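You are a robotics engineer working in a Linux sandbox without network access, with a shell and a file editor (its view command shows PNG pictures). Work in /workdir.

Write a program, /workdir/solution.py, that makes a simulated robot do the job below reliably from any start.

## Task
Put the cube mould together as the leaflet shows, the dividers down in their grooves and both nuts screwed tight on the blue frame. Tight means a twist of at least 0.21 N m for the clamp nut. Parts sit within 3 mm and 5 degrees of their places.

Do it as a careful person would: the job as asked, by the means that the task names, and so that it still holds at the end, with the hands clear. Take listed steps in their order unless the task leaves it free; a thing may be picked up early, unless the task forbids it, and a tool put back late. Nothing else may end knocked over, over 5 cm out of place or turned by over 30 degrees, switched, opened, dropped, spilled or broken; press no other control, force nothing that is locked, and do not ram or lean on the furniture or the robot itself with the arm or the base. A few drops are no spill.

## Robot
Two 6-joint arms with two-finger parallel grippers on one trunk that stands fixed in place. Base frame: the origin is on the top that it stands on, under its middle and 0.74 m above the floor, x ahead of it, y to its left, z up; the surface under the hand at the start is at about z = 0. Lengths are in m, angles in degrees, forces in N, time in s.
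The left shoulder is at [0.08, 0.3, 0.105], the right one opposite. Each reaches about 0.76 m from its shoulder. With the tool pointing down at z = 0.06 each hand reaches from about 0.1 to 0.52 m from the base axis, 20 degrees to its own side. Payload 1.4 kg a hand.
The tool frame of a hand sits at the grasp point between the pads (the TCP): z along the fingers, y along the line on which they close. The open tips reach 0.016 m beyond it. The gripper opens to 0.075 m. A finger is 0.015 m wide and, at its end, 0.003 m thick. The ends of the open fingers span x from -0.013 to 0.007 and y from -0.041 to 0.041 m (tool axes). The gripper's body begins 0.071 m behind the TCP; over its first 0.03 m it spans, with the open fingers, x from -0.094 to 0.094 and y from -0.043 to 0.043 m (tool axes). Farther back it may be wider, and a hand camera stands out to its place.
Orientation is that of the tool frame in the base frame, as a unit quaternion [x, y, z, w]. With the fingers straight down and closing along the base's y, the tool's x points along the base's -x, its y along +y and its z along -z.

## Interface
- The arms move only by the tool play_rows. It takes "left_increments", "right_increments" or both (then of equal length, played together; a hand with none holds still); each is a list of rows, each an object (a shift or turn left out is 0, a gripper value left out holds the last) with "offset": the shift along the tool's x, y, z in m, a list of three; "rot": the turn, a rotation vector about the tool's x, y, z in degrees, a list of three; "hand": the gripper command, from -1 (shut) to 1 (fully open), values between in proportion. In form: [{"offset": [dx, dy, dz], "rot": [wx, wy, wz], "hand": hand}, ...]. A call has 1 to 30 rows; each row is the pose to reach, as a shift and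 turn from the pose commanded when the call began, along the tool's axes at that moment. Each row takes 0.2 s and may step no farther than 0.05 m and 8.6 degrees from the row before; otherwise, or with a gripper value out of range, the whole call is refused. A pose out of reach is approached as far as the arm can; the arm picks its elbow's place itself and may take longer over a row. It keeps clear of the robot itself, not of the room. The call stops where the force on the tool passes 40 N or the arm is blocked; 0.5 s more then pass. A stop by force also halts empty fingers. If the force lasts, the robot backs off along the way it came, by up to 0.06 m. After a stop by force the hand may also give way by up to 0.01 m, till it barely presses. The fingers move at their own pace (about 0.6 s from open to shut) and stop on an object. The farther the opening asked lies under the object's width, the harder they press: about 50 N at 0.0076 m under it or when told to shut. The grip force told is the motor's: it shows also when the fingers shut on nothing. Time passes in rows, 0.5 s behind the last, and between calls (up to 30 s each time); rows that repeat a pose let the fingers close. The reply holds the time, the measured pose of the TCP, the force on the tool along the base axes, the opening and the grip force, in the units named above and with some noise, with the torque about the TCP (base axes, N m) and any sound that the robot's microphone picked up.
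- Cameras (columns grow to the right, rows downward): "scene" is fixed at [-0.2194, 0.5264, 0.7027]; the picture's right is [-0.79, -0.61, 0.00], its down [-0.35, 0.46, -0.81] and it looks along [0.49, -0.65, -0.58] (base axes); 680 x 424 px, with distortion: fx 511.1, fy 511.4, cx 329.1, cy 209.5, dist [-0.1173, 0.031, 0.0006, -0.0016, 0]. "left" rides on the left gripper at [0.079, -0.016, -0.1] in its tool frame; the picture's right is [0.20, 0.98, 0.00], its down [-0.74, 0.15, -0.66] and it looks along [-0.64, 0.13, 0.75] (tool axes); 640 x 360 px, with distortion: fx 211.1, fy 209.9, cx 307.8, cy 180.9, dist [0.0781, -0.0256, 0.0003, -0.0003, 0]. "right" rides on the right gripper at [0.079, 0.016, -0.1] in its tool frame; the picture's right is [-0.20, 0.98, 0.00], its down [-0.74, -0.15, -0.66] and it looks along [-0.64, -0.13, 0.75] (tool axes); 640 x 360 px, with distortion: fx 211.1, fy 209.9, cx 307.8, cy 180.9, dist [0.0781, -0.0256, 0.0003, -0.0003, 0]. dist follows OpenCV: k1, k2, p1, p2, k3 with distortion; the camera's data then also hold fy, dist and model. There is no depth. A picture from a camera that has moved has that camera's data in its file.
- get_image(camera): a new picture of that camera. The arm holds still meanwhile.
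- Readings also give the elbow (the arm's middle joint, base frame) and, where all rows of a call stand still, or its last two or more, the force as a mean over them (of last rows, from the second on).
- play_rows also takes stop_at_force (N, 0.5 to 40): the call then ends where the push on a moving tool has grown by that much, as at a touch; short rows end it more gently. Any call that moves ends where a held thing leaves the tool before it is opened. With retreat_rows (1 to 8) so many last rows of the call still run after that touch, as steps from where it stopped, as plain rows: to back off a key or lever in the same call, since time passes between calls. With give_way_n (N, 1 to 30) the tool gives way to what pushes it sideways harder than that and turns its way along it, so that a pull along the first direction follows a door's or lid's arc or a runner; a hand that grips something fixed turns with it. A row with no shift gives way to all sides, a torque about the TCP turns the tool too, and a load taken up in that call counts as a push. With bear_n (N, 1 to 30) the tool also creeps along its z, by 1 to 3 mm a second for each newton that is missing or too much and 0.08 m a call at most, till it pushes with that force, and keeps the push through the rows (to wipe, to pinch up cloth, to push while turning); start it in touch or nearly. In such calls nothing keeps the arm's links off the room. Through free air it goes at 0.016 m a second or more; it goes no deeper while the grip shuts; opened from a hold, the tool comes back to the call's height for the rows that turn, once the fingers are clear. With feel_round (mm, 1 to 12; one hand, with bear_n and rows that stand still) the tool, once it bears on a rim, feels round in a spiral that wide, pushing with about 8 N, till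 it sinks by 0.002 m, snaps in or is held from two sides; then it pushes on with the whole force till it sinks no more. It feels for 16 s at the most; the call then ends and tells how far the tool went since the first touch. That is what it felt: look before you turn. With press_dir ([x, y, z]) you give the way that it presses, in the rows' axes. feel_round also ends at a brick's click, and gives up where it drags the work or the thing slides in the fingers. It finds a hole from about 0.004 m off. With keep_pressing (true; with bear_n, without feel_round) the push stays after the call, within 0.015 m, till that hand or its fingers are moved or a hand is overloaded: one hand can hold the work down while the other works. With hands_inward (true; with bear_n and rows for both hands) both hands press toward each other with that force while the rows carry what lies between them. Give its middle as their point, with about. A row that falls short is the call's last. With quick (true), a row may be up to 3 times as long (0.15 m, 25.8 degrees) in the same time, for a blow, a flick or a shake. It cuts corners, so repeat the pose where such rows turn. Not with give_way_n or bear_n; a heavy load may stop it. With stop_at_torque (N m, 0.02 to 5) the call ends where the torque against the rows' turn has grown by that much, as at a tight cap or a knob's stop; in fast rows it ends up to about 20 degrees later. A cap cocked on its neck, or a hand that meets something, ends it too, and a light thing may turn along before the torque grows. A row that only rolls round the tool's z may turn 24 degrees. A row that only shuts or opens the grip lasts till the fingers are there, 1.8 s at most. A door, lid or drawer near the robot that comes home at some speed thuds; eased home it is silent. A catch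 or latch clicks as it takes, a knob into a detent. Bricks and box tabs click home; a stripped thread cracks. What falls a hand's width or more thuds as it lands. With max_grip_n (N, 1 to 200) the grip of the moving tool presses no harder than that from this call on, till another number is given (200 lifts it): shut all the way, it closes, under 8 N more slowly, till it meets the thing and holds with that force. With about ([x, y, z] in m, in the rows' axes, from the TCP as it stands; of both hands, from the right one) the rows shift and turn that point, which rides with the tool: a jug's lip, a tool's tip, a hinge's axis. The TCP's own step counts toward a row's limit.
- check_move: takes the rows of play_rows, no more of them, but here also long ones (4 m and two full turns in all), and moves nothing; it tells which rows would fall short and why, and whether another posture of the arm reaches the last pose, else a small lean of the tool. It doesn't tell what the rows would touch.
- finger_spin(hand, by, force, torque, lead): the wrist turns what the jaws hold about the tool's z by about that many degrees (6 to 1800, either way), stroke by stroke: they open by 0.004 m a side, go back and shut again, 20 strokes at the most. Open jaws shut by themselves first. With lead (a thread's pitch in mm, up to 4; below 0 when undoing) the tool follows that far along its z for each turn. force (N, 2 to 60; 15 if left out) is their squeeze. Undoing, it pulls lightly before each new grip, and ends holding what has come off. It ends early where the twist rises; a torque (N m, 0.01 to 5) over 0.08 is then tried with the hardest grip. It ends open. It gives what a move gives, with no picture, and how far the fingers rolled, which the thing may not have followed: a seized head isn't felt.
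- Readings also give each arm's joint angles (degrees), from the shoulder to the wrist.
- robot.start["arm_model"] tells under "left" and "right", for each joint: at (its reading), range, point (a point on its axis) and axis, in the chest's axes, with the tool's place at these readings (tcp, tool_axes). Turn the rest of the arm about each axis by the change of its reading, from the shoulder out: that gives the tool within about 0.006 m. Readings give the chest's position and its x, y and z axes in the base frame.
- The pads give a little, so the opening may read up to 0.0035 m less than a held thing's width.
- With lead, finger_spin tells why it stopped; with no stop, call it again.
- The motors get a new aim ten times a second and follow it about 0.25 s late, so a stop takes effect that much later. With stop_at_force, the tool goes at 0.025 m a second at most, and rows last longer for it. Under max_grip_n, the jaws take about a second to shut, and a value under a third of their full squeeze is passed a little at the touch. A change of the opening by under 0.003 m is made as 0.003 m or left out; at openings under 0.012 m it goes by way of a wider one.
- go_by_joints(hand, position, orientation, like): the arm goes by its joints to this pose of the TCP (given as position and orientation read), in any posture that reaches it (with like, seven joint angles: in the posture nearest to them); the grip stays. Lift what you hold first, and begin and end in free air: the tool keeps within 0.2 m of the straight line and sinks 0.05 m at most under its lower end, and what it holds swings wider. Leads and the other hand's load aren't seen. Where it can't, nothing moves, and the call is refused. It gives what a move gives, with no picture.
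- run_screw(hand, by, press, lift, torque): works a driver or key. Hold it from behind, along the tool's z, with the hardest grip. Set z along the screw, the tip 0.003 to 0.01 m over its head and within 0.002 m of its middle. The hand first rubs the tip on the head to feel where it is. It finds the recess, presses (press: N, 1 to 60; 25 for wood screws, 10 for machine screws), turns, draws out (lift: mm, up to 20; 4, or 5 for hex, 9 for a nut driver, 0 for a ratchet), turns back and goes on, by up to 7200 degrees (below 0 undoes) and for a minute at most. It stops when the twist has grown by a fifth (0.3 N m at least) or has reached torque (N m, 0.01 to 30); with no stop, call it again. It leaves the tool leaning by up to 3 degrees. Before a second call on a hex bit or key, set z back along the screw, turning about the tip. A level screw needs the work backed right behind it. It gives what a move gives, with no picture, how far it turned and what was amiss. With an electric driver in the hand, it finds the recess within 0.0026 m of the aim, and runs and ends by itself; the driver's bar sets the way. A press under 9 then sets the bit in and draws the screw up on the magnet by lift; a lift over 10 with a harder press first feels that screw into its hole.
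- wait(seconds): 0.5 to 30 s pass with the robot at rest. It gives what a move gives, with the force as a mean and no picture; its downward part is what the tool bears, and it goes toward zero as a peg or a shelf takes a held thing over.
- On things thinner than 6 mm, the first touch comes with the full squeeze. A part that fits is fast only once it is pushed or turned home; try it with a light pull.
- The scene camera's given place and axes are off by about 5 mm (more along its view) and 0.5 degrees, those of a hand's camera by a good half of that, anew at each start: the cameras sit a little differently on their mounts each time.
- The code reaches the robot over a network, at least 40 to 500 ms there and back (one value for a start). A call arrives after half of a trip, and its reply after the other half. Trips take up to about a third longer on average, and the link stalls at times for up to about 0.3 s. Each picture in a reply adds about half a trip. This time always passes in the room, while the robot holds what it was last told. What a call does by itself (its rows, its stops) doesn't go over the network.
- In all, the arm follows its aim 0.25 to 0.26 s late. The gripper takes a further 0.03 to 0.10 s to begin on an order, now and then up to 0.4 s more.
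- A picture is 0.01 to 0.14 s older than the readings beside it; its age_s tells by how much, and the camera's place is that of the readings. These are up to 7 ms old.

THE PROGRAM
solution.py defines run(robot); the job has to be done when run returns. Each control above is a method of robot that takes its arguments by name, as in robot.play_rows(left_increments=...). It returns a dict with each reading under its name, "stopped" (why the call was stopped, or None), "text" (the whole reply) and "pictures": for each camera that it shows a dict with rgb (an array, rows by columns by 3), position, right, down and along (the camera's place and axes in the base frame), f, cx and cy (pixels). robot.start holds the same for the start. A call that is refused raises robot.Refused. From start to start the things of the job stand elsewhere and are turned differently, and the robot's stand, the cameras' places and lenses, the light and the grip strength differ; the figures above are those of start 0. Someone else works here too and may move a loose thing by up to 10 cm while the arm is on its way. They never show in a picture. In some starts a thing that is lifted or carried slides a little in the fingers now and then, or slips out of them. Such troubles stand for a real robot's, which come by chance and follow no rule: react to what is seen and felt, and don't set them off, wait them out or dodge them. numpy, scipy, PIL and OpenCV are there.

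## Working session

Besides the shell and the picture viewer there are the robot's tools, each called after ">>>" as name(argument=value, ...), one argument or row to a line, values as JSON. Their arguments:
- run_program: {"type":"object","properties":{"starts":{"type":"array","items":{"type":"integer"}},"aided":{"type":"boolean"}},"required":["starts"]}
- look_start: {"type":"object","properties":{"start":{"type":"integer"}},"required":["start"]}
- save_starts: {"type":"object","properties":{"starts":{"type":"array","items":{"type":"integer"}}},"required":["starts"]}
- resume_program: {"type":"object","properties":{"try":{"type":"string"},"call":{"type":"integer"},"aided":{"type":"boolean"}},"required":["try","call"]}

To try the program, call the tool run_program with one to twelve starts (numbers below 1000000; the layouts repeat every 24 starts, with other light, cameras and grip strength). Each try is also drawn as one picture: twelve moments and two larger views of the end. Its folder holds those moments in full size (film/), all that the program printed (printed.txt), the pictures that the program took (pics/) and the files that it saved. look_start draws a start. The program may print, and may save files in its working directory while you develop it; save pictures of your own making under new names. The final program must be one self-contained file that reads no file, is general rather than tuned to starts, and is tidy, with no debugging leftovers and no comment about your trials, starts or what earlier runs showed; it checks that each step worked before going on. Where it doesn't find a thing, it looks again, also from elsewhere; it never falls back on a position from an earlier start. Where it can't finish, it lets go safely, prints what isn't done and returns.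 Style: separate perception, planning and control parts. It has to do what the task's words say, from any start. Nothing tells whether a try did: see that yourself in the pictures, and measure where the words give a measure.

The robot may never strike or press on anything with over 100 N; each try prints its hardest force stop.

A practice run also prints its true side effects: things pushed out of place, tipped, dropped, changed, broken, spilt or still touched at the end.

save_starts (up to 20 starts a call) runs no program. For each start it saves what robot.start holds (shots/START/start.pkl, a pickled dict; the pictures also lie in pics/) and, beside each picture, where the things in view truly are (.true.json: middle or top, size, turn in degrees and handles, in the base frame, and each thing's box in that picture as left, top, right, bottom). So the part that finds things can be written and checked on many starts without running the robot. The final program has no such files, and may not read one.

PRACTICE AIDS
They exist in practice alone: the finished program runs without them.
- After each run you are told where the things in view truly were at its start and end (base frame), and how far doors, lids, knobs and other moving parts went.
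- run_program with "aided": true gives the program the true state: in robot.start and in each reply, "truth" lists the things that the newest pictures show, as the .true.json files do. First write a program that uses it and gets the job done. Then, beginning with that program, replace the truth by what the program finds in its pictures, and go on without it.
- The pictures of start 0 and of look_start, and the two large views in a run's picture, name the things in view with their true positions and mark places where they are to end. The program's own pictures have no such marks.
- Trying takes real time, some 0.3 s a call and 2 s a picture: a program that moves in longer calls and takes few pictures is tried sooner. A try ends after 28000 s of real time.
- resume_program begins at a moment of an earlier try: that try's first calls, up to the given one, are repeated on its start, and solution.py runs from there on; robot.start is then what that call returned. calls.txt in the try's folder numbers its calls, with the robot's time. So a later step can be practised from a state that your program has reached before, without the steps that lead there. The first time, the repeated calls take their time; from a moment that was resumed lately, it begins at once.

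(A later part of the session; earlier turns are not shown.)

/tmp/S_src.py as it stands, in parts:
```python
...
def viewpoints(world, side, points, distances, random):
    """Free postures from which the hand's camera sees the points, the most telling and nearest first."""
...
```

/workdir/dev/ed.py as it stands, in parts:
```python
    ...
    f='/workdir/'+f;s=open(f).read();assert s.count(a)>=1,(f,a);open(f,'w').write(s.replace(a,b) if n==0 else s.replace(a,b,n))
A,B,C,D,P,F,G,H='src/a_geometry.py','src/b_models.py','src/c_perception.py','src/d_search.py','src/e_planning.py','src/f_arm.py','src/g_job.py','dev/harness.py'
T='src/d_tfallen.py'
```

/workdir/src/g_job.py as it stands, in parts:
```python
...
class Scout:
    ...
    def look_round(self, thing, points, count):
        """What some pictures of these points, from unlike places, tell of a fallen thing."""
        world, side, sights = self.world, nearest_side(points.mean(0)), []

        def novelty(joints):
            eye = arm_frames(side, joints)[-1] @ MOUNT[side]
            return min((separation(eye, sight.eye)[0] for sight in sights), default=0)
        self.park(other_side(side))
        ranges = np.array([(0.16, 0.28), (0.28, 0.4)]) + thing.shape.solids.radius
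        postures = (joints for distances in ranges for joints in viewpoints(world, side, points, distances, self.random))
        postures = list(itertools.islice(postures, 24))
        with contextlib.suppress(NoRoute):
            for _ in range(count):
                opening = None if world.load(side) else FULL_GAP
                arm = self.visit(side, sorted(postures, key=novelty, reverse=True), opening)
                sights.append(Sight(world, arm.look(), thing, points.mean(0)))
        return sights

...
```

```bash
cd /workdir && python3 - <<'E'
p='src/g_job.py'
s=open(p).read()
a="""        postures = (joints for distances in ranges for joints in viewpoints(world, side, points, distances, self.random))
        postures = list(itertools.islice(postures, 24))
"""
b="""        postures = itertools.chain.from_iterable(viewpoints(world, side, points, span, self.random) for span in ranges)
        postures = list(itertools.islice(postures, 24))
"""
assert a in s
open(p,'w').write(s.replace(a,b))
E
awk 'length>120{print FILENAME": "FNR}' src/*.py; dev/mk.sh; cat dev/harness.py; cat src/g_job.py
```

```text
# ---- development only ----
import pickle, time, traceback, zlib
np.set_printoptions(precision=2,suppress=True,linewidth=200)
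class Tape:
    def __init__(s,robot):
        s.robot=robot;s.Refused=robot.Refused;s.start=robot.start;s.log=[('start',{},robot.start)];s.truth=robot.start.get('truth');s.n=0
    def __getattr__(s,name):
        def call(**kw):
            s.n+=1
            try: rep=getattr(s.robot,name)(**kw)
            except s.Refused as e:
                s.log.append((name,kw,('refused',str(e))));raise
            s.log.append((name,kw,rep))
            if rep.get('truth'): s.truth=rep['truth']
            snd=[l for l in rep.get('text','').split('\n') if 'sound' in l or 'heard' in l]
            if snd: say('SOUND',snd)
            ln=[l for l in rep.get('text','').split('\n') if 'leant' in l or 'ramm' in l]
            if ln and not getattr(LOG,'x',0) and sum('LEANT' in l for l in LOG)<3: print('LEANT',ln[0])
            return rep
        return call
    def dump(s): pickle.dump(s.log,open('tape.pkl','wb'))
def e6(A,B):
    d=inverse(B)@A;return np.r_[d[:3,3]/MM,turn_of(d)/DEG].round(1)
LOG=[];TAPE=[None];_print=print
def say(*a): LOG.append(f'[{TAPE[0].n}] '+' '.join(str(x) for x in a))
def print(*a):
    say('PRINT',*a)
    if not str(a[0]).startswith(('Trouble','INJECT')): _print(f'[{TAPE[0].n}]',str(a[0])[:700 if 'File' in str(a[0]) else 90])
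def wrapm(cls,name,before=None,after=None):
    f=getattr(cls,name)
    def g(s,*a,**k):
        if before: say(name,before(s,*a,**k))
        r=f(s,*a,**k)
        if after: say(' ',name,after(s,r,*a,**k))
        return r
    setattr(cls,name,g)
def P3(F): return f'({F[0,3]:.3f},{F[1,3]:.3f},{F[2,3]:.3f},{yaw_of(F)/DEG:.0f})'
def ms(M): return ' '.join(f'{m.thing.shape.name}:{m.agreeing.sum()}/{len(m.edges)}' for m in M)
_spot=spot
def spot(w,v,t,guess=None):
    r=_spot(w,v,t,guess)
    if r or guess is not None: say('  spot',v.camera,t.shape.name,r and P3(w.pose(t)),r and ms([w.last.get(t)] if w.last.get(t) else []),'' if guess is None or not r else e6(w.pose(t),guess))
    return r
World.last={}
_obs=World.observe
def obs(s,v,things,widest=12):
    M=_obs(s,v,things,widest);s.lastM=M;return M
World.observe=obs
wrapm(Scout,'check_base',None,lambda s,r,v,others=(),widest=12:ms(s.world.lastM)+' '+' '.join(str(np.r_[s.world.value(t)[:3]/MM,s.world.value(t)[3:]/DEG].round(1)) for t in others))
_fl=fit_load
def fit_load(w,v,t,sigma):
    r=_fl(w,v,t,sigma);say('  load',r,ms(w.lastM),np.r_[w.value(t)[:3]/MM,w.value(t)[3:]/DEG][[0,2,4]].round(1));return r
wrapm(Scout,'search',lambda s,w:[t.shape.name for t in w],lambda s,r,w:[t.shape.name for t in s.missing])
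wrapm(Scout,'calibrate',None,lambda s,r,side:(side,(s.world.value((side,'zero'))/DEG).round(1)))
wrapm(Job,'hold',lambda s,t:f'{t.thing.shape.name} {t.grasp.side} cost {t.cost:.1f} -> {"base" if t.goal.parent else "table"} {P3(t.goal.local)} up {t.goal.local[2,:3].round(0)}')
wrapm(Job,'take_up',lambda s,t,g,v:f'{t.shape.name} {g.side} lean {tilt_of(s.world.pose(t)@v@g.tool)/DEG:.0f} at {g.tool[:3,3]/MM} width {g.pinch.width/MM:.0f} fallen {t.fallen}',lambda s,r,t,g,v:(lambda a:f'gap {a.gap} sag {a.sag[:3]/MM} F {a.force} M {a.moment}')(s.arms[g.side]))
wrapm(Job,'close_on',None,lambda s,r,a,t,g,tool:f'{r} gap {a.gap} miss {e6(a.tool,tool)}')
wrapm(Job,'hand_over',lambda s,h:f'{h.giving.side} cost {h.cost:.1f} {P3(h.frame)}',lambda s,r,h:'done')
_ff=find_fallen
def find_fallen(w,S):
    r=_ff(w,S);c=None if r is None else apply(r,S[0].shape.solids.centre)
    say('find_fallen',len(S),'none' if r is None else f'{S[0].shape.name} {(c/MM).round(0)} up {r[2,:3]} '+str([(np.array(u["centre"])*1000).round(0).tolist()+[u.get("tilt")] for u in TAPE[0].truth or [] if np.linalg.norm(u["centre"]-c)<0.03 and S[0].shape.name in u["name"]]));return r
_ms=mean_sign
def mean_sign(S,F):
    r=_ms(S,F);say('  sign',len(S),round(r,2));return r
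wrapm(Job,'work_in',None,lambda s,r,a,entry,feet,level,*x:f'{r} depth {s.depths(a,feet,level)/MM} miss {e6(s.world.pose(a.load),entry)} F {a.force}')
wrapm(Job,'press_down',None,lambda s,r,a,f:f'miss {e6(s.world.pose(a.load),f)} F {a.force}')
wrapm(Job,'put_in',None,lambda s,r,a,p:f'{p.shape.name} {e6(s.world.local_pose(p.thing),p.local)}')
wrapm(Job,'reach_for',None,lambda s,r,n:f'{r[0].side} span {4*len(r[1])-4} lean {tilt_of(r[1][0])/DEG:.0f}')
wrapm(Job,'run_down',None,lambda s,r,n,g:r)
wrapm(Job,'tighten',None,lambda s,r,n:(r,s.twists.get(n)))
_run=run
def run(robot):
    TAPE[0]=robot=Tape(robot);t0=time.process_time()
    try: _run(robot)
    except Exception: print(traceback.format_exc()[-700:])
    finally:
        say('cpu',round(time.process_time()-t0));open('log.txt','w').write('\n'.join(LOG)+'\n');robot.dump()
# ======================================================================================
# Control: keeping track of the things
# ======================================================================================

class Scout:
    """Moves the cameras so as to find the things, to keep their poses known and to calibrate the arms."""

    def __init__(self, robot):
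        self.robot, self.world, self.random = robot, World(), np.random.default_rng(1)
        world = self.world
        self.arms = {side: Arm(robot, world, side) for side in SIDES}
        shapes = LEAFLET, BASE, FRAME, HOLDER, WALL, WALL, NUT, NUT
        self.leaflet, self.base, _, self.holder, *_ = map(world.add, shapes)
        self.homes = [(DIVIDER, self.holder, flat_pose(x, 0, 0, SLOT_FLOOR)) for x in SLOTS]
        for shape, parent, local in self.homes:
            world.put(world.add(shape), parent, local, spread((0.5, 1.5, 0.2), (0.3, 1.5, 1)))
        self.examined = set()

    @property
    def missing(self):
        """The lost things that should still stand on the table."""
        return [thing for thing in self.world.listed if thing.lost and not thing.fallen]

    @property
    def unexamined(self):
        """The things that stand on the table and have not been seen from near."""
        return [thing for thing in self.world.things
                if thing.parent is None and not thing.fallen and thing not in self.examined | {self.base}]

    def lose(self, thing):
        """Notes that a thing may have fallen, somewhere near its last pose."""
        thing.parent, thing.local, thing.lost, thing.fallen = None, self.world.pose(thing), True, True

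    def keep_above(self, floor):
        """Takes the hands above a level, and keeps them there on their ways."""
        for arm in self.arms.values():
            arm.rise(max(floor + 0.02 + TIP - arm.tool[2, 3], 0))
        self.world.floor = max(self.world.floor, floor)

    def park(self, side):
        arm = self.arms[side]
        if travel_length(arm.joints, self.world.parking[side][0]) > 0.03:
            arm.travel(self.world.parking[side], None if arm.load else FULL_GAP)

    def visit(self, side, postures, opening=None):
        """Takes one arm to one of the postures, with the other one out of the way."""
        self.park(other_side(side))
        self.arms[side].travel(postures, opening)
        return self.arms[side]

    def bring(self, side, tool, opening=None):
        """Takes one hand to a true pose, with the other arm out of the way."""
        self.park(other_side(side))
        self.arms[side].go_to(tool, opening)
        return self.arms[side]

    def view_of(self, points, sides, distances):
        """A picture of some points from the first arm that can take one, or None."""
        for side, farther in itertools.product(sides, (0.0, 0.12)):
            self.park(other_side(side))
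            postures = viewpoints(self.world, side, points, np.add(distances, farther), self.random)
            try:
                return self.visit(side, postures).look()
            except NoRoute:
                continue
        return None

    def outline(self, thing):
        return apply(self.world.pose(thing), some(thing.shape.edges[:, :3], 30))

    def survey(self):
        """Finds all things and calibrates both arms."""
        world = self.world
        world.floor = STUD_TOP
        view = world.view("scene", self.robot.start["pictures"]["scene"])
        spot(world, view, self.leaflet)
        map_room(world, find_table(world, view))
        for side, arm in self.arms.items():
            arm.rise(0.03)
            arm.follow([folded(side, arm.joints[0])])
        self.search([self.leaflet, self.base])
        if self.base.lost:
            raise Failure("the mould base is not to be seen")
        world.floor = WALL_TOP
        for side in SIDES:
            self.calibrate(side)
        self.search(self.missing)
        self.examine()

    def calibrate(self, side):
        """Looks at the base from unlike postures, which shows how the arm's joints and camera really sit."""
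        world, visited = self.world, []
        self.park(other_side(side))
        for count in range(4):
            postures = []
            for distances in ((0.16, 0.3), (0.25, 0.38), (0.35, 0.55))[count == 0:]:
                postures = postures or list(itertools.islice(
                    viewpoints(world, side, self.outline(self.base), distances, self.random), 12))
            if visited:
                postures.sort(key=lambda joints: -min(np.abs(joints - seen) @ (1, 1, 1, 1, 2, 1) for seen in visited))
            view = self.visit(side, postures).look()
            visited.append(view.joints)
            self.check_base(view, widest=35 if count < 2 else 12)
            world.observe_fingers(view)
            if count >= 2:
                self.take_stock(view)

    def check_base(self, view, others=(), widest=12):
        """Fits the base with what is on it, and other things, to a picture. A moved base is found anew."""
        world, before, was = self.world, self.world.snapshot(), self.world.pose(self.base)
        matches = world.observe(view, [*others, *world.family(self.base)], widest)
        own, fitted = matches[len(others):], world.snapshot()
        if refuted(own, 0.75):
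            world.restore(before)
            share = spot(world, view, self.base, was)
            moved = share > agreement(own) + 0.12 and separation(world.pose(self.base), was)[0] > 3 * MM
            if not moved and not refuted(own):
                world.restore(fitted)
                return matches[:len(others)]
            if not share:
                self.search([self.base])
            if others:
                raise Trouble("the mould base is not where it was")
        return matches[:len(others)]

    def take_stock(self, view):
        """Looks for the missing things in a picture, and takes a good look at those that it shows well."""
        world = self.world
        for thing in self.missing:
            spot(world, view, thing)
        for thing in self.unexamined if view.camera in SIDES else []:
            if well_seen(world, view, thing):
                before = world.snapshot()
                if spot(world, view, thing, world.pose(thing)):
                    self.examined.add(thing)
                else:
                    world.restore(before)

    def examine(self):
        """Takes a near look at each thing that has only been seen from afar."""
        world = self.world
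        for _ in range(16):
            if not self.unexamined:
                break
            thing = min(self.unexamined, key=lambda thing: world.pose(thing)[1, 3])
            side = nearest_side(world.pose(thing)[:3, 3])
            view = self.view_of(self.outline(thing), (side, other_side(side)), (0.17, 0.3))
            self.examined.add(thing)
            if view:
                before = world.snapshot()
                if spot(world, view, thing, world.pose(thing)):
                    self.take_stock(view)
                elif thing is self.leaflet:
                    world.restore(before)
                else:
                    self.examined.remove(thing)
                    self.search([thing])
        world.floor = 0.0

    def search(self, wanted):
        """Looks for lost things from the scene camera and then patch by patch from the hands, near ones first."""
        world, floor = self.world, self.world.floor
        if not wanted:
            return
        self.examined -= set(wanted)
        self.keep_above(WALL_TOP)
        for side in SIDES:
            self.park(side)
        views = [world.view("scene", self.robot.get_image(camera="scene")["pictures"]["scene"])]
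        self.take_stock(views[0])
        for swing, side in itertools.product((0, -35, 35), SIDES):
            if self.leaflet in wanted and self.leaflet.lost:
                with contextlib.suppress(NoRoute):
                    views.append(self.visit(side, [folded(side, swing * DEG, 20 * DEG)]).look())
                    self.take_stock(views[-1])
        for _ in range(2):
            patches = PATCHES[world.table.distance(balls(PATCHES.mean(1))) < -0.02]
            while True:
                sought = [thing for thing in wanted if thing.lost and thing is not self.leaflet]
                for view in views if sought else []:
                    patches = patches[~Overview(world, view).shows(patches)]
                if not sought or not len(patches):
                    break
                last = sought[0].local[:2, 3] if sought[0].local[:2, 3].any() else (0.3, 0.0)
                index = np.linalg.norm(patches.mean(1) - last, axis=1).argmin()
                points, patches = np.c_[patches[index], np.zeros(patches.shape[1])], np.delete(patches, index, axis=0)
                views = [view for view in [self.view_of(points, [nearest_side(points.mean(0))], (0.24, 0.36))] if view]
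                for view in views:
                    self.take_stock(view)
        world.floor = floor

    def retrieve(self, thing):
        """Looks for a thing that may lie in any way: round its last place, and then farther and farther off."""
        world, shape, tried = self.world, thing.shape, []
        self.keep_above(STUD_TOP)
        last = shape.ground_point(thing.local)
        places = np.c_[PATCHES.mean(1), np.zeros(len(PATCHES))]
        places = sorted(places[world.table.distance(places) < -0.05], key=lambda place: np.linalg.norm(place - last))
        for place in [last] + places:
            if any(np.linalg.norm(place - other) < 0.15 for other in tried):
                continue
            tried.append(place)
            sights = self.look_round(thing, place + np.c_[circle(shape.solids.radius + 0.05), np.zeros(16)], 3)
            frame = find_fallen(world, sights)
            if frame is not None:
                sights += self.look_round(thing, apply(frame, some(shape.balls[:, :3], 40)), 2)
                frame = find_fallen(world, sights)
            if frame is not None:
                return self.note_lie(thing, frame)
        raise Failure(f"a {shape.name} is not to be seen")

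    def look_round(self, thing, points, count):
        """What some pictures of these points, from unlike places, tell of a fallen thing."""
< truncated lines 293-507 >
....side, inverse(grasp.tool @ nudge(sliding)), GRIPPED).pinch = grasp.pinch
        return True

    def hand_over(self, handover):
        """Passes a thing from one hand to the other in the air."""
        world, thing, taking = self.world, handover.thing, handover.taking
        giver, taker = self.arms[handover.giving.side], self.arms[taking.side]

        def tool():
            return world.pose(thing) @ taking.tool
        if not giver.load:
            self.take_up(thing, handover.giving, np.eye(4))
        self.bring(giver.side, giver.tool_for(handover.frame))
        giver.settle([giver.tool_for(handover.frame)], 2 * MM, 2)
        taker.go_to(drawn_back(tool(), STAND_OFF), taking.pinch.opening)
        for share in (1, 0.5):
            taker.settle([drawn_back(tool(), share * STAND_OFF)], 2 * MM, 1)
            fit_load(world, taker.look(), thing, IN_HAND)
        taker.settle([tool()], 1.5 * MM, 2)
        taken = self.close_on(taker, thing, taking, tool())
        if taken:
            taker.sag[:3], held = giver.sag[:3], taker.tool
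            taker.trace([held])
            giver.relax()
            giver.grip(handover.giving.pinch.release)
        free = giver if taken else taker
        free.trace([drawn_back(free.tool, share * STAND_OFF) for share in (0.5, 0.9)])
        if not taken:
            raise Trouble(f"the {thing.shape.name} was not taken over")

    def check_load(self, arm, sigma):
        """Looks how the thing lies in the hand, and where the base is. Tells whether the thing could be made out."""
        view, was = arm.look(), self.world.pose(self.base)
        if not fit_load(self.world, view, arm.load, sigma):
            return False
        self.check_base(view, widest=22)
        if separation(self.world.pose(self.base), was)[0] > 0.008 or self.base.lost:
            raise Trouble("the mould base is not where it was")
        return True

    def set_down(self, arm, frame):
        """Sets the thing in the hand down on the table."""
        world, thing = self.world, arm.load
        self.bring(arm.side, arm.tool_for(raised(frame, LIFT)))
        if not thing.fallen:
            self.check_load(arm, IN_HAND)
        arm.settle([arm.tool_for(raised(frame, 0.012))], 1.2 * MM, 3)
        self.press_down(arm, frame)
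        self.let_go(arm, None, frame, resting(3, 3))
        if thing.fallen or thing.shape is DIVIDER:
            self.lose(thing)
        elif not spot(world, arm.look(), thing, frame):
            raise Trouble(f"the {thing.shape.name} did not stay where it was set down")

    def press_down(self, arm, frame):
        """Lowers the thing in the hand until it rests at this pose, with a light push."""
        arm.trace([arm.tool_for(raised(frame, -0.0045 - max(arm.sag[2], 0)))], 0.004)

    def let_go(self, arm, parent, local, sigma):
        thing = arm.load
        arm.relax()
        arm.grip(thing.pinch.release)
        self.world.put(thing, parent, local, sigma)
        arm.rise(LIFT)

    def put_in(self, arm, place):
        """Brings the thing in the hand to its place on the base, lets go and checks that it sits there."""
        world, thing = self.world, arm.load

        def local():
            return self.groove_pose(place) if thing.shape is DIVIDER else place.local

        def goal(height=0.0):
            return raised(world.pose(self.base) @ local(), height)
        lead_in = self.lead_into_grooves if thing.shape is DIVIDER else self.lead_over_pegs
        for attempt in range(4):
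            if attempt == 2 or world.doubt(self.base, arm.side) > 1.5 * MM:
                self.check_base(self.view_of(self.outline(self.base), [arm.side], (0.16, 0.3)) or arm.look())
            if attempt != 1:
                self.bring(arm.side, arm.tool_for(goal(place.approach)))
            entered = self.check_load(arm, IN_HAND) and lead_in(arm, place, goal, attempt)
            if entered and self.push_home(arm, place, goal):
                break
            arm.settle([arm.tool_for(goal(place.approach))], 2 * MM, 1, 0.005)
        else:
            self.unload(arm)
            raise Trouble(f"the {thing.shape.name} does not go into its place")
        thing.fallen = False
        self.let_go(arm, self.base, local(), UNSETTLED)
        world.loosen(self.base, resting(0.3, 0.2) * SIDEWAYS)
        view = arm.look()
        if not self.sits(thing, view):
            view = self.view_of(self.outline(thing), (arm.side, other_side(arm.side)), (0.13, 0.22))
            if not view or not self.sits(thing, view):
                self.check_base(view or arm.look(), [thing])
                raise Trouble(f"the {thing.shape.name} does not sit in its place")
        world.put(thing, self.base, thing.local, SETTLED)
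        self.check_base(view)
        place.thing = thing

    def sits(self, thing, view):
        """Whether a picture shows a thing level and at the height that it should have."""
        before = self.world.snapshot()
        matches = self.check_base(view, [thing])
        miss = self.world.value(thing)
        self.world.restore(before)
        return not refuted(matches) and -4 * MM < miss[2] < 2.5 * MM and np.linalg.norm(miss[3:5]) < 3 * DEG

    def groove_pose(self, place):
        """The pose of a divider between the grooves as the walls really stand."""
        walls = [self.world.local_pose(wall.thing) for wall in self.steps[0]]
        left, right = (apply(wall, (place.local[0, 3] * np.sign(wall[0, 0]), -GROOVE_DEPTH, WALL_HEIGHT))
                       for wall in walls)
        return flat_pose(*(left + right)[:2] / 2, np.arctan2(right[0] - left[0], left[1] - right[1]), PLATE)

    def depths(self, arm, feet, level):
        """How far these points of the thing in the hand are below a level."""
        return level - apply(self.world.pose(arm.load), feet)[:, 2]

    def work_in(self, arm, entry, feet, level, sway, sizes=(0, 1, 1.3, 1.6, 2, 2.4)):
        """Bears lightly toward the entry pose and sways wider and wider, until the feet are below the level."""
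        phases = np.arange(1, 17) * np.pi / 4
        for count, size in enumerate(sizes):
            waves = np.c_[np.sin(phases), np.cos(phases) * (-1) ** count, np.sin(1.5 * phases)]
            frames = [displaced(entry, np.r_[turn(Z * yaw_of(entry)) @ (x, y, 0), 0, 0, yaw])
                      for x, y, yaw in waves * sway * (MM, MM, DEG) * size if size]
            arm.trace([arm.tool_for(frame) for frame in frames + [entry]], 0.004 if size else 0.002)
            if self.depths(arm, feet, level).min() > 0:
                return True
            arm.allow_for_miss(arm.tool_for(entry), 0.6 * SIDEWAYS)
        return False

    def lead_over_pegs(self, arm, place, goal, attempt):
        """Gets the holes of a wall, the frame or a nut over their pins or studs."""
        arm.settle([arm.tool_for(goal(place.guided + 0.005))])
        self.check_load(arm, IN_HAND / 3)
        arm.settle([arm.tool_for(goal(place.guided + 0.004))], 1.2 * MM, 2)
        return self.work_in(arm, goal(place.guided - 0.008), place.feet, goal(place.guided - 0.0025)[2, 3], place.sway,
                            (0, 1, 1.3, 1.6, 2, 2.4)[attempt > 0:])

    def lead_into_grooves(self, arm, place, goal, attempt):
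        """Gets one lower corner of a divider into its groove, and then the other."""
        def tilted(sign, outward, height, tilt):
            motion = np.r_[0, sign * outward, WALL_HEIGHT + height, -sign * tilt * DEG, 0, 0]
            return goal() @ nudge(motion, sign * place.feet[0])

        def cost(sign):
            tools = [arm.tool_for(tilted(sign, 0, height, 12)) for height in (0.008, -0.008)]
            reach = reach_cost(self.world, arm.side, tools)
            space = Space(self.world, arm.side, arm.gap, [arm.load])
            return reach + (crowding_cost(space, tools) if reach < np.inf else 0)
        signs = sorted((1, -1), key=cost)
        sign = signs[attempt % 2 if cost(signs[1]) < np.inf else 0]
        arm.settle([arm.tool_for(tilted(sign, -0.0015, 0.005, 12))])
        self.check_load(arm, IN_HAND / 3)
        arm.settle([arm.tool_for(tilted(sign, -0.0015, 0.004, 12))], 1.2 * MM, 2)
        corner = sign * place.feet[0]
        if not self.work_in(arm, tilted(sign, -0.0015, -0.007, 12), [corner], WALL_TOP - 0.002, (2, 0, 0)):
            return False
        arm.trace([arm.tool_for(tilted(sign, 0.0005, -0.008, 11)), arm.tool_for(tilted(sign, 0.001, -0.009, 6))], 0.003)
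        if not self.work_in(arm, tilted(sign, 0.001, -0.0125, 4), place.feet, WALL_TOP - 0.002, place.sway):
            return False
        arm.trace([arm.tool_for(goal(WALL_HEIGHT - 0.018))], 0.003)
        return True

    def push_home(self, arm, place, goal):
        """Makes sure that the thing in the hand is in its guides, and lowers it bit by bit all the way."""
        seen = self.check_load(arm, IN_HAND * (0.2, 1, 0.5, 1, 1, 1))
        if not seen or self.depths(arm, place.feet, goal(place.guided)[2, 3]).min() < 1.5 * MM:
            return False
        middle = [place.feet.mean(0)]
        while (height := -self.depths(arm, middle, goal()[2, 3])[0]) > 0.006:
            level = goal(height - 0.003)[2, 3]
            if not self.work_in(arm, goal(height - 0.01), middle, level, place.sway, (0, 0.6, 1, 1.4)):
                return False
        self.press_down(arm, goal())
        return True

    def clamp(self, nuts):
        """Screws the nuts down. Neither is tightened before both are near the frame, or it would tip the frame."""
        for nut, gap in zip(nuts, (0.6 * MM, 0.1 * MM)):
            self.persist(lambda: self.run_down(nut, gap), 4)
        for nut in nuts * 2:
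            self.persist(lambda: self.tighten(nut), 4)

    def seat_of(self, nut):
        return self.world.pose(self.base) @ flat_pose(nut.local[0, 3], 0, 0, FRAME_TOP)

    def reach_for(self, nut):
        """Brings an open hand round a nut on its stud. Returns the arm and the tool poses of its stroke."""
        world = self.world
        side, stroke = plan_strokes(world, nut, self.seat_of(nut), STROKE_STEP)
        if side is None:
            raise Trouble("no way was found to turn a nut")
        arm = self.arms[side]
        if np.linalg.norm(arm.tool[:3, 3] - self.seat_of(nut)[:3, 3]) > 0.032:
            entry = stroke[stroke_entry(world, side, self.seat_of(nut), stroke)]
            self.leave_nuts()
            self.bring(side, raised(self.seat_of(nut) @ entry, 0.03), NUT_PINCH.release)
            if refuted(self.check_base(arm.look(), [nut])):
                raise Trouble("a nut is not on its stud")
            arm.settle([raised(self.seat_of(nut) @ entry, 0.026)], 2 * MM, 1)
            arm.settle([self.seat_of(nut) @ entry], 1.5 * MM, 2)
        return arm, stroke

    def leave_nuts(self):
        for arm in self.arms.values():
            if arm.tool[2, 3] < FRAME_TOP + 0.035:
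                arm.rise(0.03)

    def regrip(self, arm, nut, stroke):
        """Turns the open hand back to the start of its stroke and grips the nut. Returns the stroke's true poses."""
        tools = [self.seat_of(nut) @ tool for tool in stroke]
        here = np.argmin([separation(tool, arm.tool)[1] for tool in tools])
        arm.settle(tools[here:0:-1] + tools[:1], 1.8 * MM, 2, ROW_SHIFT)
        arm.grip(0)
        if abs(arm.gap - NUT_PINCH.width) > 2.5 * MM:
            raise Trouble("a nut was not gripped")
        return tools

    def run_down(self, nut, gap):
        """Turns a nut until it is this far above the frame. Tells whether a look bears that out."""
        world = self.world
        arm, stroke = self.reach_for(nut)
        for count in itertools.count():
            turns = (nut.local[2, 3] - FRAME_TOP - gap) / THREAD_PITCH
            steps = min(int(turns * 2 * np.pi / STROKE_STEP), len(stroke) - 1)
            if steps < 5:
                break
            arm.trace(self.regrip(arm, nut, stroke)[:steps + 1], ROW_SHIFT)
            nut.local = raised(nut.local, -steps * STROKE_STEP * THREAD_PITCH / (2 * np.pi))
            arm.grip(NUT_PINCH.release)
            if count % 3 == 0:
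                self.check_base(arm.look(), [nut])
        before = world.snapshot()
        world.loosen(nut, spread((0, 0, 3), 0))
        self.check_base(arm.look(), [nut])
        height = world.local_pose(nut)[2, 3]
        world.restore(before)
        if height > nut.local[2, 3] + 2 * MM:
            nut.local = raised(nut.local, height - nut.local[2, 3] - MM)
            return False
        return True

    def tighten(self, nut):
        """Turns a nut on until the fingers slip on it. Tells whether the twist was well beyond tight."""
        arm, stroke = self.reach_for(nut)
        resisted = nut in self.twists
        for _ in range(int(3 * np.pi / STROKE_STEP / len(stroke)) + 1):
            tools, twists = self.regrip(arm, nut, stroke), []
            index = 0
            while index < len(tools) - 1 and len(twists) < 16:
                ahead = tools[index + 1:index + (2 if resisted else 9)]
                arm.trace(ahead, ROW_SHIFT)
                index += len(ahead)
                resisted = resisted or arm.moment[2] > 0.16
                twists += [arm.moment[2]] * bool(resisted)
            arm.play(line(arm.aim, displaced(arm.measured, arm.sag), 0.006))
            arm.grip(NUT_PINCH.release)
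            if len(twists) > 1 and sorted(twists)[-2] > TIGHT + 0.09:
                self.twists[nut] = sorted(twists)[-2]
                return True
        return False

    def finish(self):
        """Puts down what is in a hand, takes the hands clear and says what is not done."""
        for arm in self.arms.values():
            with contextlib.suppress(Trouble):
                if arm.load:
                    self.unload(arm)
        with contextlib.suppress(Trouble):
            self.leave_nuts()
        for side in SIDES:
            with contextlib.suppress(Trouble):
                self.park(side)
        undone = [f"a {place.shape.name} is not in its place"
                  for places in self.steps for place in places if not place.thing]
        undone += ["a nut is not tight" for place in self.steps[-1] if place.thing and place.thing not in self.twists]
        print("Not done: " + "; ".join(undone) if undone else "The mould is assembled.")

    def unload(self, arm):
        """Sets the thing in the hand down on a free spot, upright unless it has fallen."""
        planner = Planner(self.world, arm.load)
        lies = [UPRIGHT] + [ROLLED, ROLLED_BACK, PITCHED, UPSIDE_DOWN] * arm.load.fallen
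        transfer = next(filter(None, map(planner.set_aside, lies)), None)
        if transfer:
            self.set_down(self.hold(transfer), transfer.goal.local)


def run(robot):
    job = Job(robot)
    try:
        job.work()
    except (Failure, Trouble, robot.Refused) as reason:
        print(f"Giving up: {reason}")
    job.finish()
```

```bash
cd /workdir && sed -n 222,440p src/g_job.py
```

```text
        postures = list(itertools.islice(postures, 24))
        with contextlib.suppress(NoRoute):
            for _ in range(count):
                opening = None if world.load(side) else FULL_GAP
                arm = self.visit(side, sorted(postures, key=novelty, reverse=True), opening)
                sights.append(Sight(world, arm.look(), thing, points.mean(0)))
        return sights

    def note_lie(self, thing, frame):
        """Notes the pose of a thing that fell. It may have come to sit in a slot or its place, or to stand firmly."""
        world, shape = self.world, thing.shape
        frame = max((frame @ variant for variant in HANDLING[shape].turns), key=lambda frame: frame[2, 2])
        if shape is NUT:
            frame = frame @ flat_pose(0, 0, np.arctan2(frame[2, 1], frame[2, 0]))
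        thing.fallen = False
        for kind, parent, local in self.homes:
            miss, axis = inverse(world.pose(parent) @ local) @ frame, X if shape is DIVIDER else Z
            if (kind is shape and abs(axis @ miss[:3, :3] @ axis) > 0.96 and (shape is DIVIDER or miss[2, 2] > 0)
                    and np.linalg.norm(apply(miss, shape.solids.centre) - shape.solids.centre) < 0.008):
                return world.put(thing, parent, local, spread(2, (5, 5, 2)))
        if shape is not DIVIDER and frame[2, 2] > np.cos(8 * DEG) and frame[2, 3] < 5 * MM:
            self.examined.discard(thing)
            return world.put(thing, None, flat_pose(*frame[:2, 3], yaw_of(frame)), resting(3, 3))
        thing.fallen = True
        return world.put(thing, None, frame, spread(1.5, 2))


# ======================================================================================
# Control: the job
# ======================================================================================

GRIPPED = spread((1.3, 0.12, 0.8), (0.2, 1, 0.2))
IN_HAND = spread((3, 0.03, 3), (0.05, 5, 0.05))
SETTLED = spread((0.4, 0.4, 0.25), (0.3, 0.2, 0.3))
UNSETTLED = spread((0.5, 0.5, 3), (1.5, 1.5, 0.4))
STROKE_STEP = 4 * DEG
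TIGHT = 0.21


class Place:
    """Where on the base a part belongs, and how far above that its feet first meet their guides."""

    def __init__(self, shape, local, guided, feet, sway):
        self.shape, self.local, self.guided, self.feet, self.sway = shape, local, guided, np.array(feet), sway
        self.approach = guided + (0.018 if shape is DIVIDER else 0.014)
        self.thing = None


def mould_places():
    """The places in the order of the leaflet's steps."""
    def ends(x, y=0):
        return (x, y, 0), (-x, -y, 0)
    return [[Place(WALL, flat_pose(0, y, yaw, PLATE), PIN_TOP - PLATE, ends(PIN_X), (2, 1.5, 0.5))
             for y, yaw in ((PIN_Y, 0), (-PIN_Y, np.pi))],
            [Place(DIVIDER, flat_pose(x, 0, 0, PLATE), WALL_HEIGHT, ends(0, DIVIDER_WIDTH / 2), (2, 1.2, 0.7))
             for x in GROOVES],
            [Place(FRAME, flat_pose(0, 0, 0, WALL_TOP), STUD_TOP - WALL_TOP, ends(STUD_X), (1.5, 1.5, 0.5))],
            [Place(NUT, flat_pose(x, 0, 0, THREAD_START), STUD_TOP - THREAD_START, ends(0), (1.5, 1.5, 3))
             for x in (-STUD_X, STUD_X)]]


class Job(Scout):
    """Puts the mould together."""

    def __init__(self, robot):
        super().__init__(robot)
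        self.steps, self.twists, self.unconfirmed, self.setbacks = mould_places(), {}, {}, collections.Counter()
        self.homes += [(place.shape, self.base, place.local) for places in self.steps for place in places]

    def work(self):
        self.survey()
        for places in self.steps:
            for _ in places:
                self.persist(lambda: self.mount_one(places), 20)
        self.clamp([place.thing for place in self.steps[-1]])

    def persist(self, action, tries):
        """Repeats an action until it reports success, and clears up after each trouble."""
        reason = "it did not get done"
        for _ in range(tries):
            try:
                self.recover()
                if action():
                    return
            except Trouble as trouble:
                reason = str(trouble)
                print(f"Trouble: {reason}")
                self.back_off()
        raise Failure(reason)

    def back_off(self):
        """Takes the hands up from their work, and notes a thing that is no longer in a hand."""
        for arm in self.arms.values():
            if arm.load_gone:
                self.lose(arm.load)
            with contextlib.suppress(Trouble):
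                if not arm.load and arm.gap < NUT_PINCH.release:
                    arm.grip(arm.gap + 0.012)
                if arm.tool[2, 3] < 0.13:
                    arm.rise(0.05)

    def recover(self):
        """Finds what has been lost since the survey."""
        self.search([thing for thing in self.missing if thing is not self.leaflet])
        for thing in self.world.listed:
            if thing.lost and thing.shape in HANDLING:
                self.retrieve(thing)
            elif thing.lost and thing is not self.leaflet:
                raise Failure(f"the {thing.shape.name} is not to be seen")
        self.examine()
        if any(thing is not self.leaflet for thing in self.missing):
            raise Trouble("a thing was found and then missed again")

    def mount_one(self, places):
        """Does one transfer toward filling these places. Tells whether it filled one."""
        world, shape, mounted = self.world, places[0].shape, [place.thing for place in places]
        things = [thing for thing in world.things if thing.shape is shape and thing not in mounted]
        things = self.most_urgent(things)
        transfer, place = plan_next(world, things, self.base, [place for place in places if not place.thing])
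        handover = not transfer and shape is WALL and plan_handover(world, things[0])
        if handover:
            self.hand_over(handover)
        elif not transfer:
            self.setbacks.update(things[:1])
            if things[0].parent in SIDES:
                self.unload(self.arms[things[0].parent])
            elif things[0].fallen:
                self.lose(things[0])
            self.examined.discard(things[0].root)
            raise Trouble(f"no way was found to bring a {shape.name} to its place")
        elif place:
            self.put_in(self.hold(transfer), place)
        else:
            self.set_down(self.hold(transfer), transfer.goal.local)
        return place is not None

    def most_urgent(self, things):
        """A thing in a hand comes first, then one that has fallen. One that was hard to get waits for the others."""
        fewest = min(self.setbacks[thing] for thing in things)
        easy = [thing for thing in things if self.setbacks[thing] == fewest]
        held = [thing for thing in things if thing.parent in SIDES]
        return held or [thing for thing in easy if thing.fallen][:1] or easy

    def hold(self, transfer):
        """Has an arm hold the thing of a transfer, with the thing's frame chosen as the goal has it."""
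        thing = transfer.thing
        if thing.parent not in SIDES:
            self.take_up(thing, transfer.grasp, transfer.start_turn)
        thing.local = thing.local @ inverse(transfer.goal_turn)
        return self.arms[thing.parent]

    def take_up(self, thing, grasp, variant):
        """Makes sure where a thing is, grips it and lifts it."""
        world, root = self.world, thing.root

        def tool():
            return world.pose(thing) @ variant @ grasp.tool
        planned = tool()
        arm = self.bring(grasp.side, hovering(planned, LIFT), grasp.pinch.opening)
        self.confirm(thing, arm.look())
        shift, angle = separation(tool(), planned)
        if root.lost or thing.lost or shift > 0.008 or angle > 5 * DEG:
            raise Trouble(f"the {root.shape.name} is not where it was")
        arm.settle([hovering(tool(), LIFT - 0.006)], 2 * MM, 1)
        arm.trace([hovering(tool(), 0.004)])
        arm.settle([raised(tool(), -1.5 * MM * thing.fallen)], 1.5 * MM, 2)
        if arm.tool[2, 3] > tool()[2, 3] + 0.008 or not self.close_on(arm, thing, grasp, tool()):
            self.setbacks[thing] += 1
            arm.relax()
            self.lose(thing)
            raise Trouble(f"the {thing.shape.name} was not gripped")
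        arm.sag = np.zeros(6)
        lifted = raised(arm.tool, LIFT)
        arm.trace([lifted])
        arm.allow_for_miss(lifted)
        arm.trace([lifted])

    def confirm(self, thing, view):
        """Corrects the pose of a thing by the picture of the hand that hovers over it, or notes it as lost.

        A thing that was missed in this way before, and then found at the same place, is taken to be there.
        """
        world, root, before, was = self.world, thing.root, self.world.snapshot(), self.world.pose(thing.root)
        if root is self.base:
            world.loosen(thing, spread(1, 2))
            if refuted(self.check_base(view, [thing])):
                self.lose(thing)
            return
        if not thing.fallen:
            spot(world, view, root, was)
        elif mean_sign([Sight(world, view, thing, thing.shape.ground_point(was))], was) < -0.2:
            self.lose(thing)
        if root.lost:
            place = root.shape.ground_point(was)
            if np.linalg.norm(place - self.unconfirmed.get(root, np.inf)) < 0.008:
                world.restore(before)
            self.unconfirmed[root] = place

    def close_on(self, arm, thing, grasp, tool):
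        """Shuts a hand that is meant to be at this tool pose. Tells whether it now holds the thing."""
        arm.grip(0)
        if abs(arm.gap - grasp.pinch.width) > (4 if thing.fallen else 2.5) * MM:
            arm.grip(grasp.pinch.opening)
            return False
        miss = inverse(tool) @ arm.tool
        sliding = np.r_[miss[:3, 3], turn_of(miss)] * (1, 0, 1, 0, 1, 0)
        self.world.put(thing, arm.side, inverse(grasp.tool @ nudge(sliding)), GRIPPED).pinch = grasp.pinch
        return True

    def hand_over(self, handover):
        """Passes a thing from one hand to the other in the air."""
        world, thing, taking = self.world, handover.thing, handover.taking
        giver, taker = self.arms[handover.giving.side], self.arms[taking.side]

        def tool():
            return world.pose(thing) @ taking.tool
        if not giver.load:
            self.take_up(thing, handover.giving, np.eye(4))
        self.bring(giver.side, giver.tool_for(handover.frame))
```

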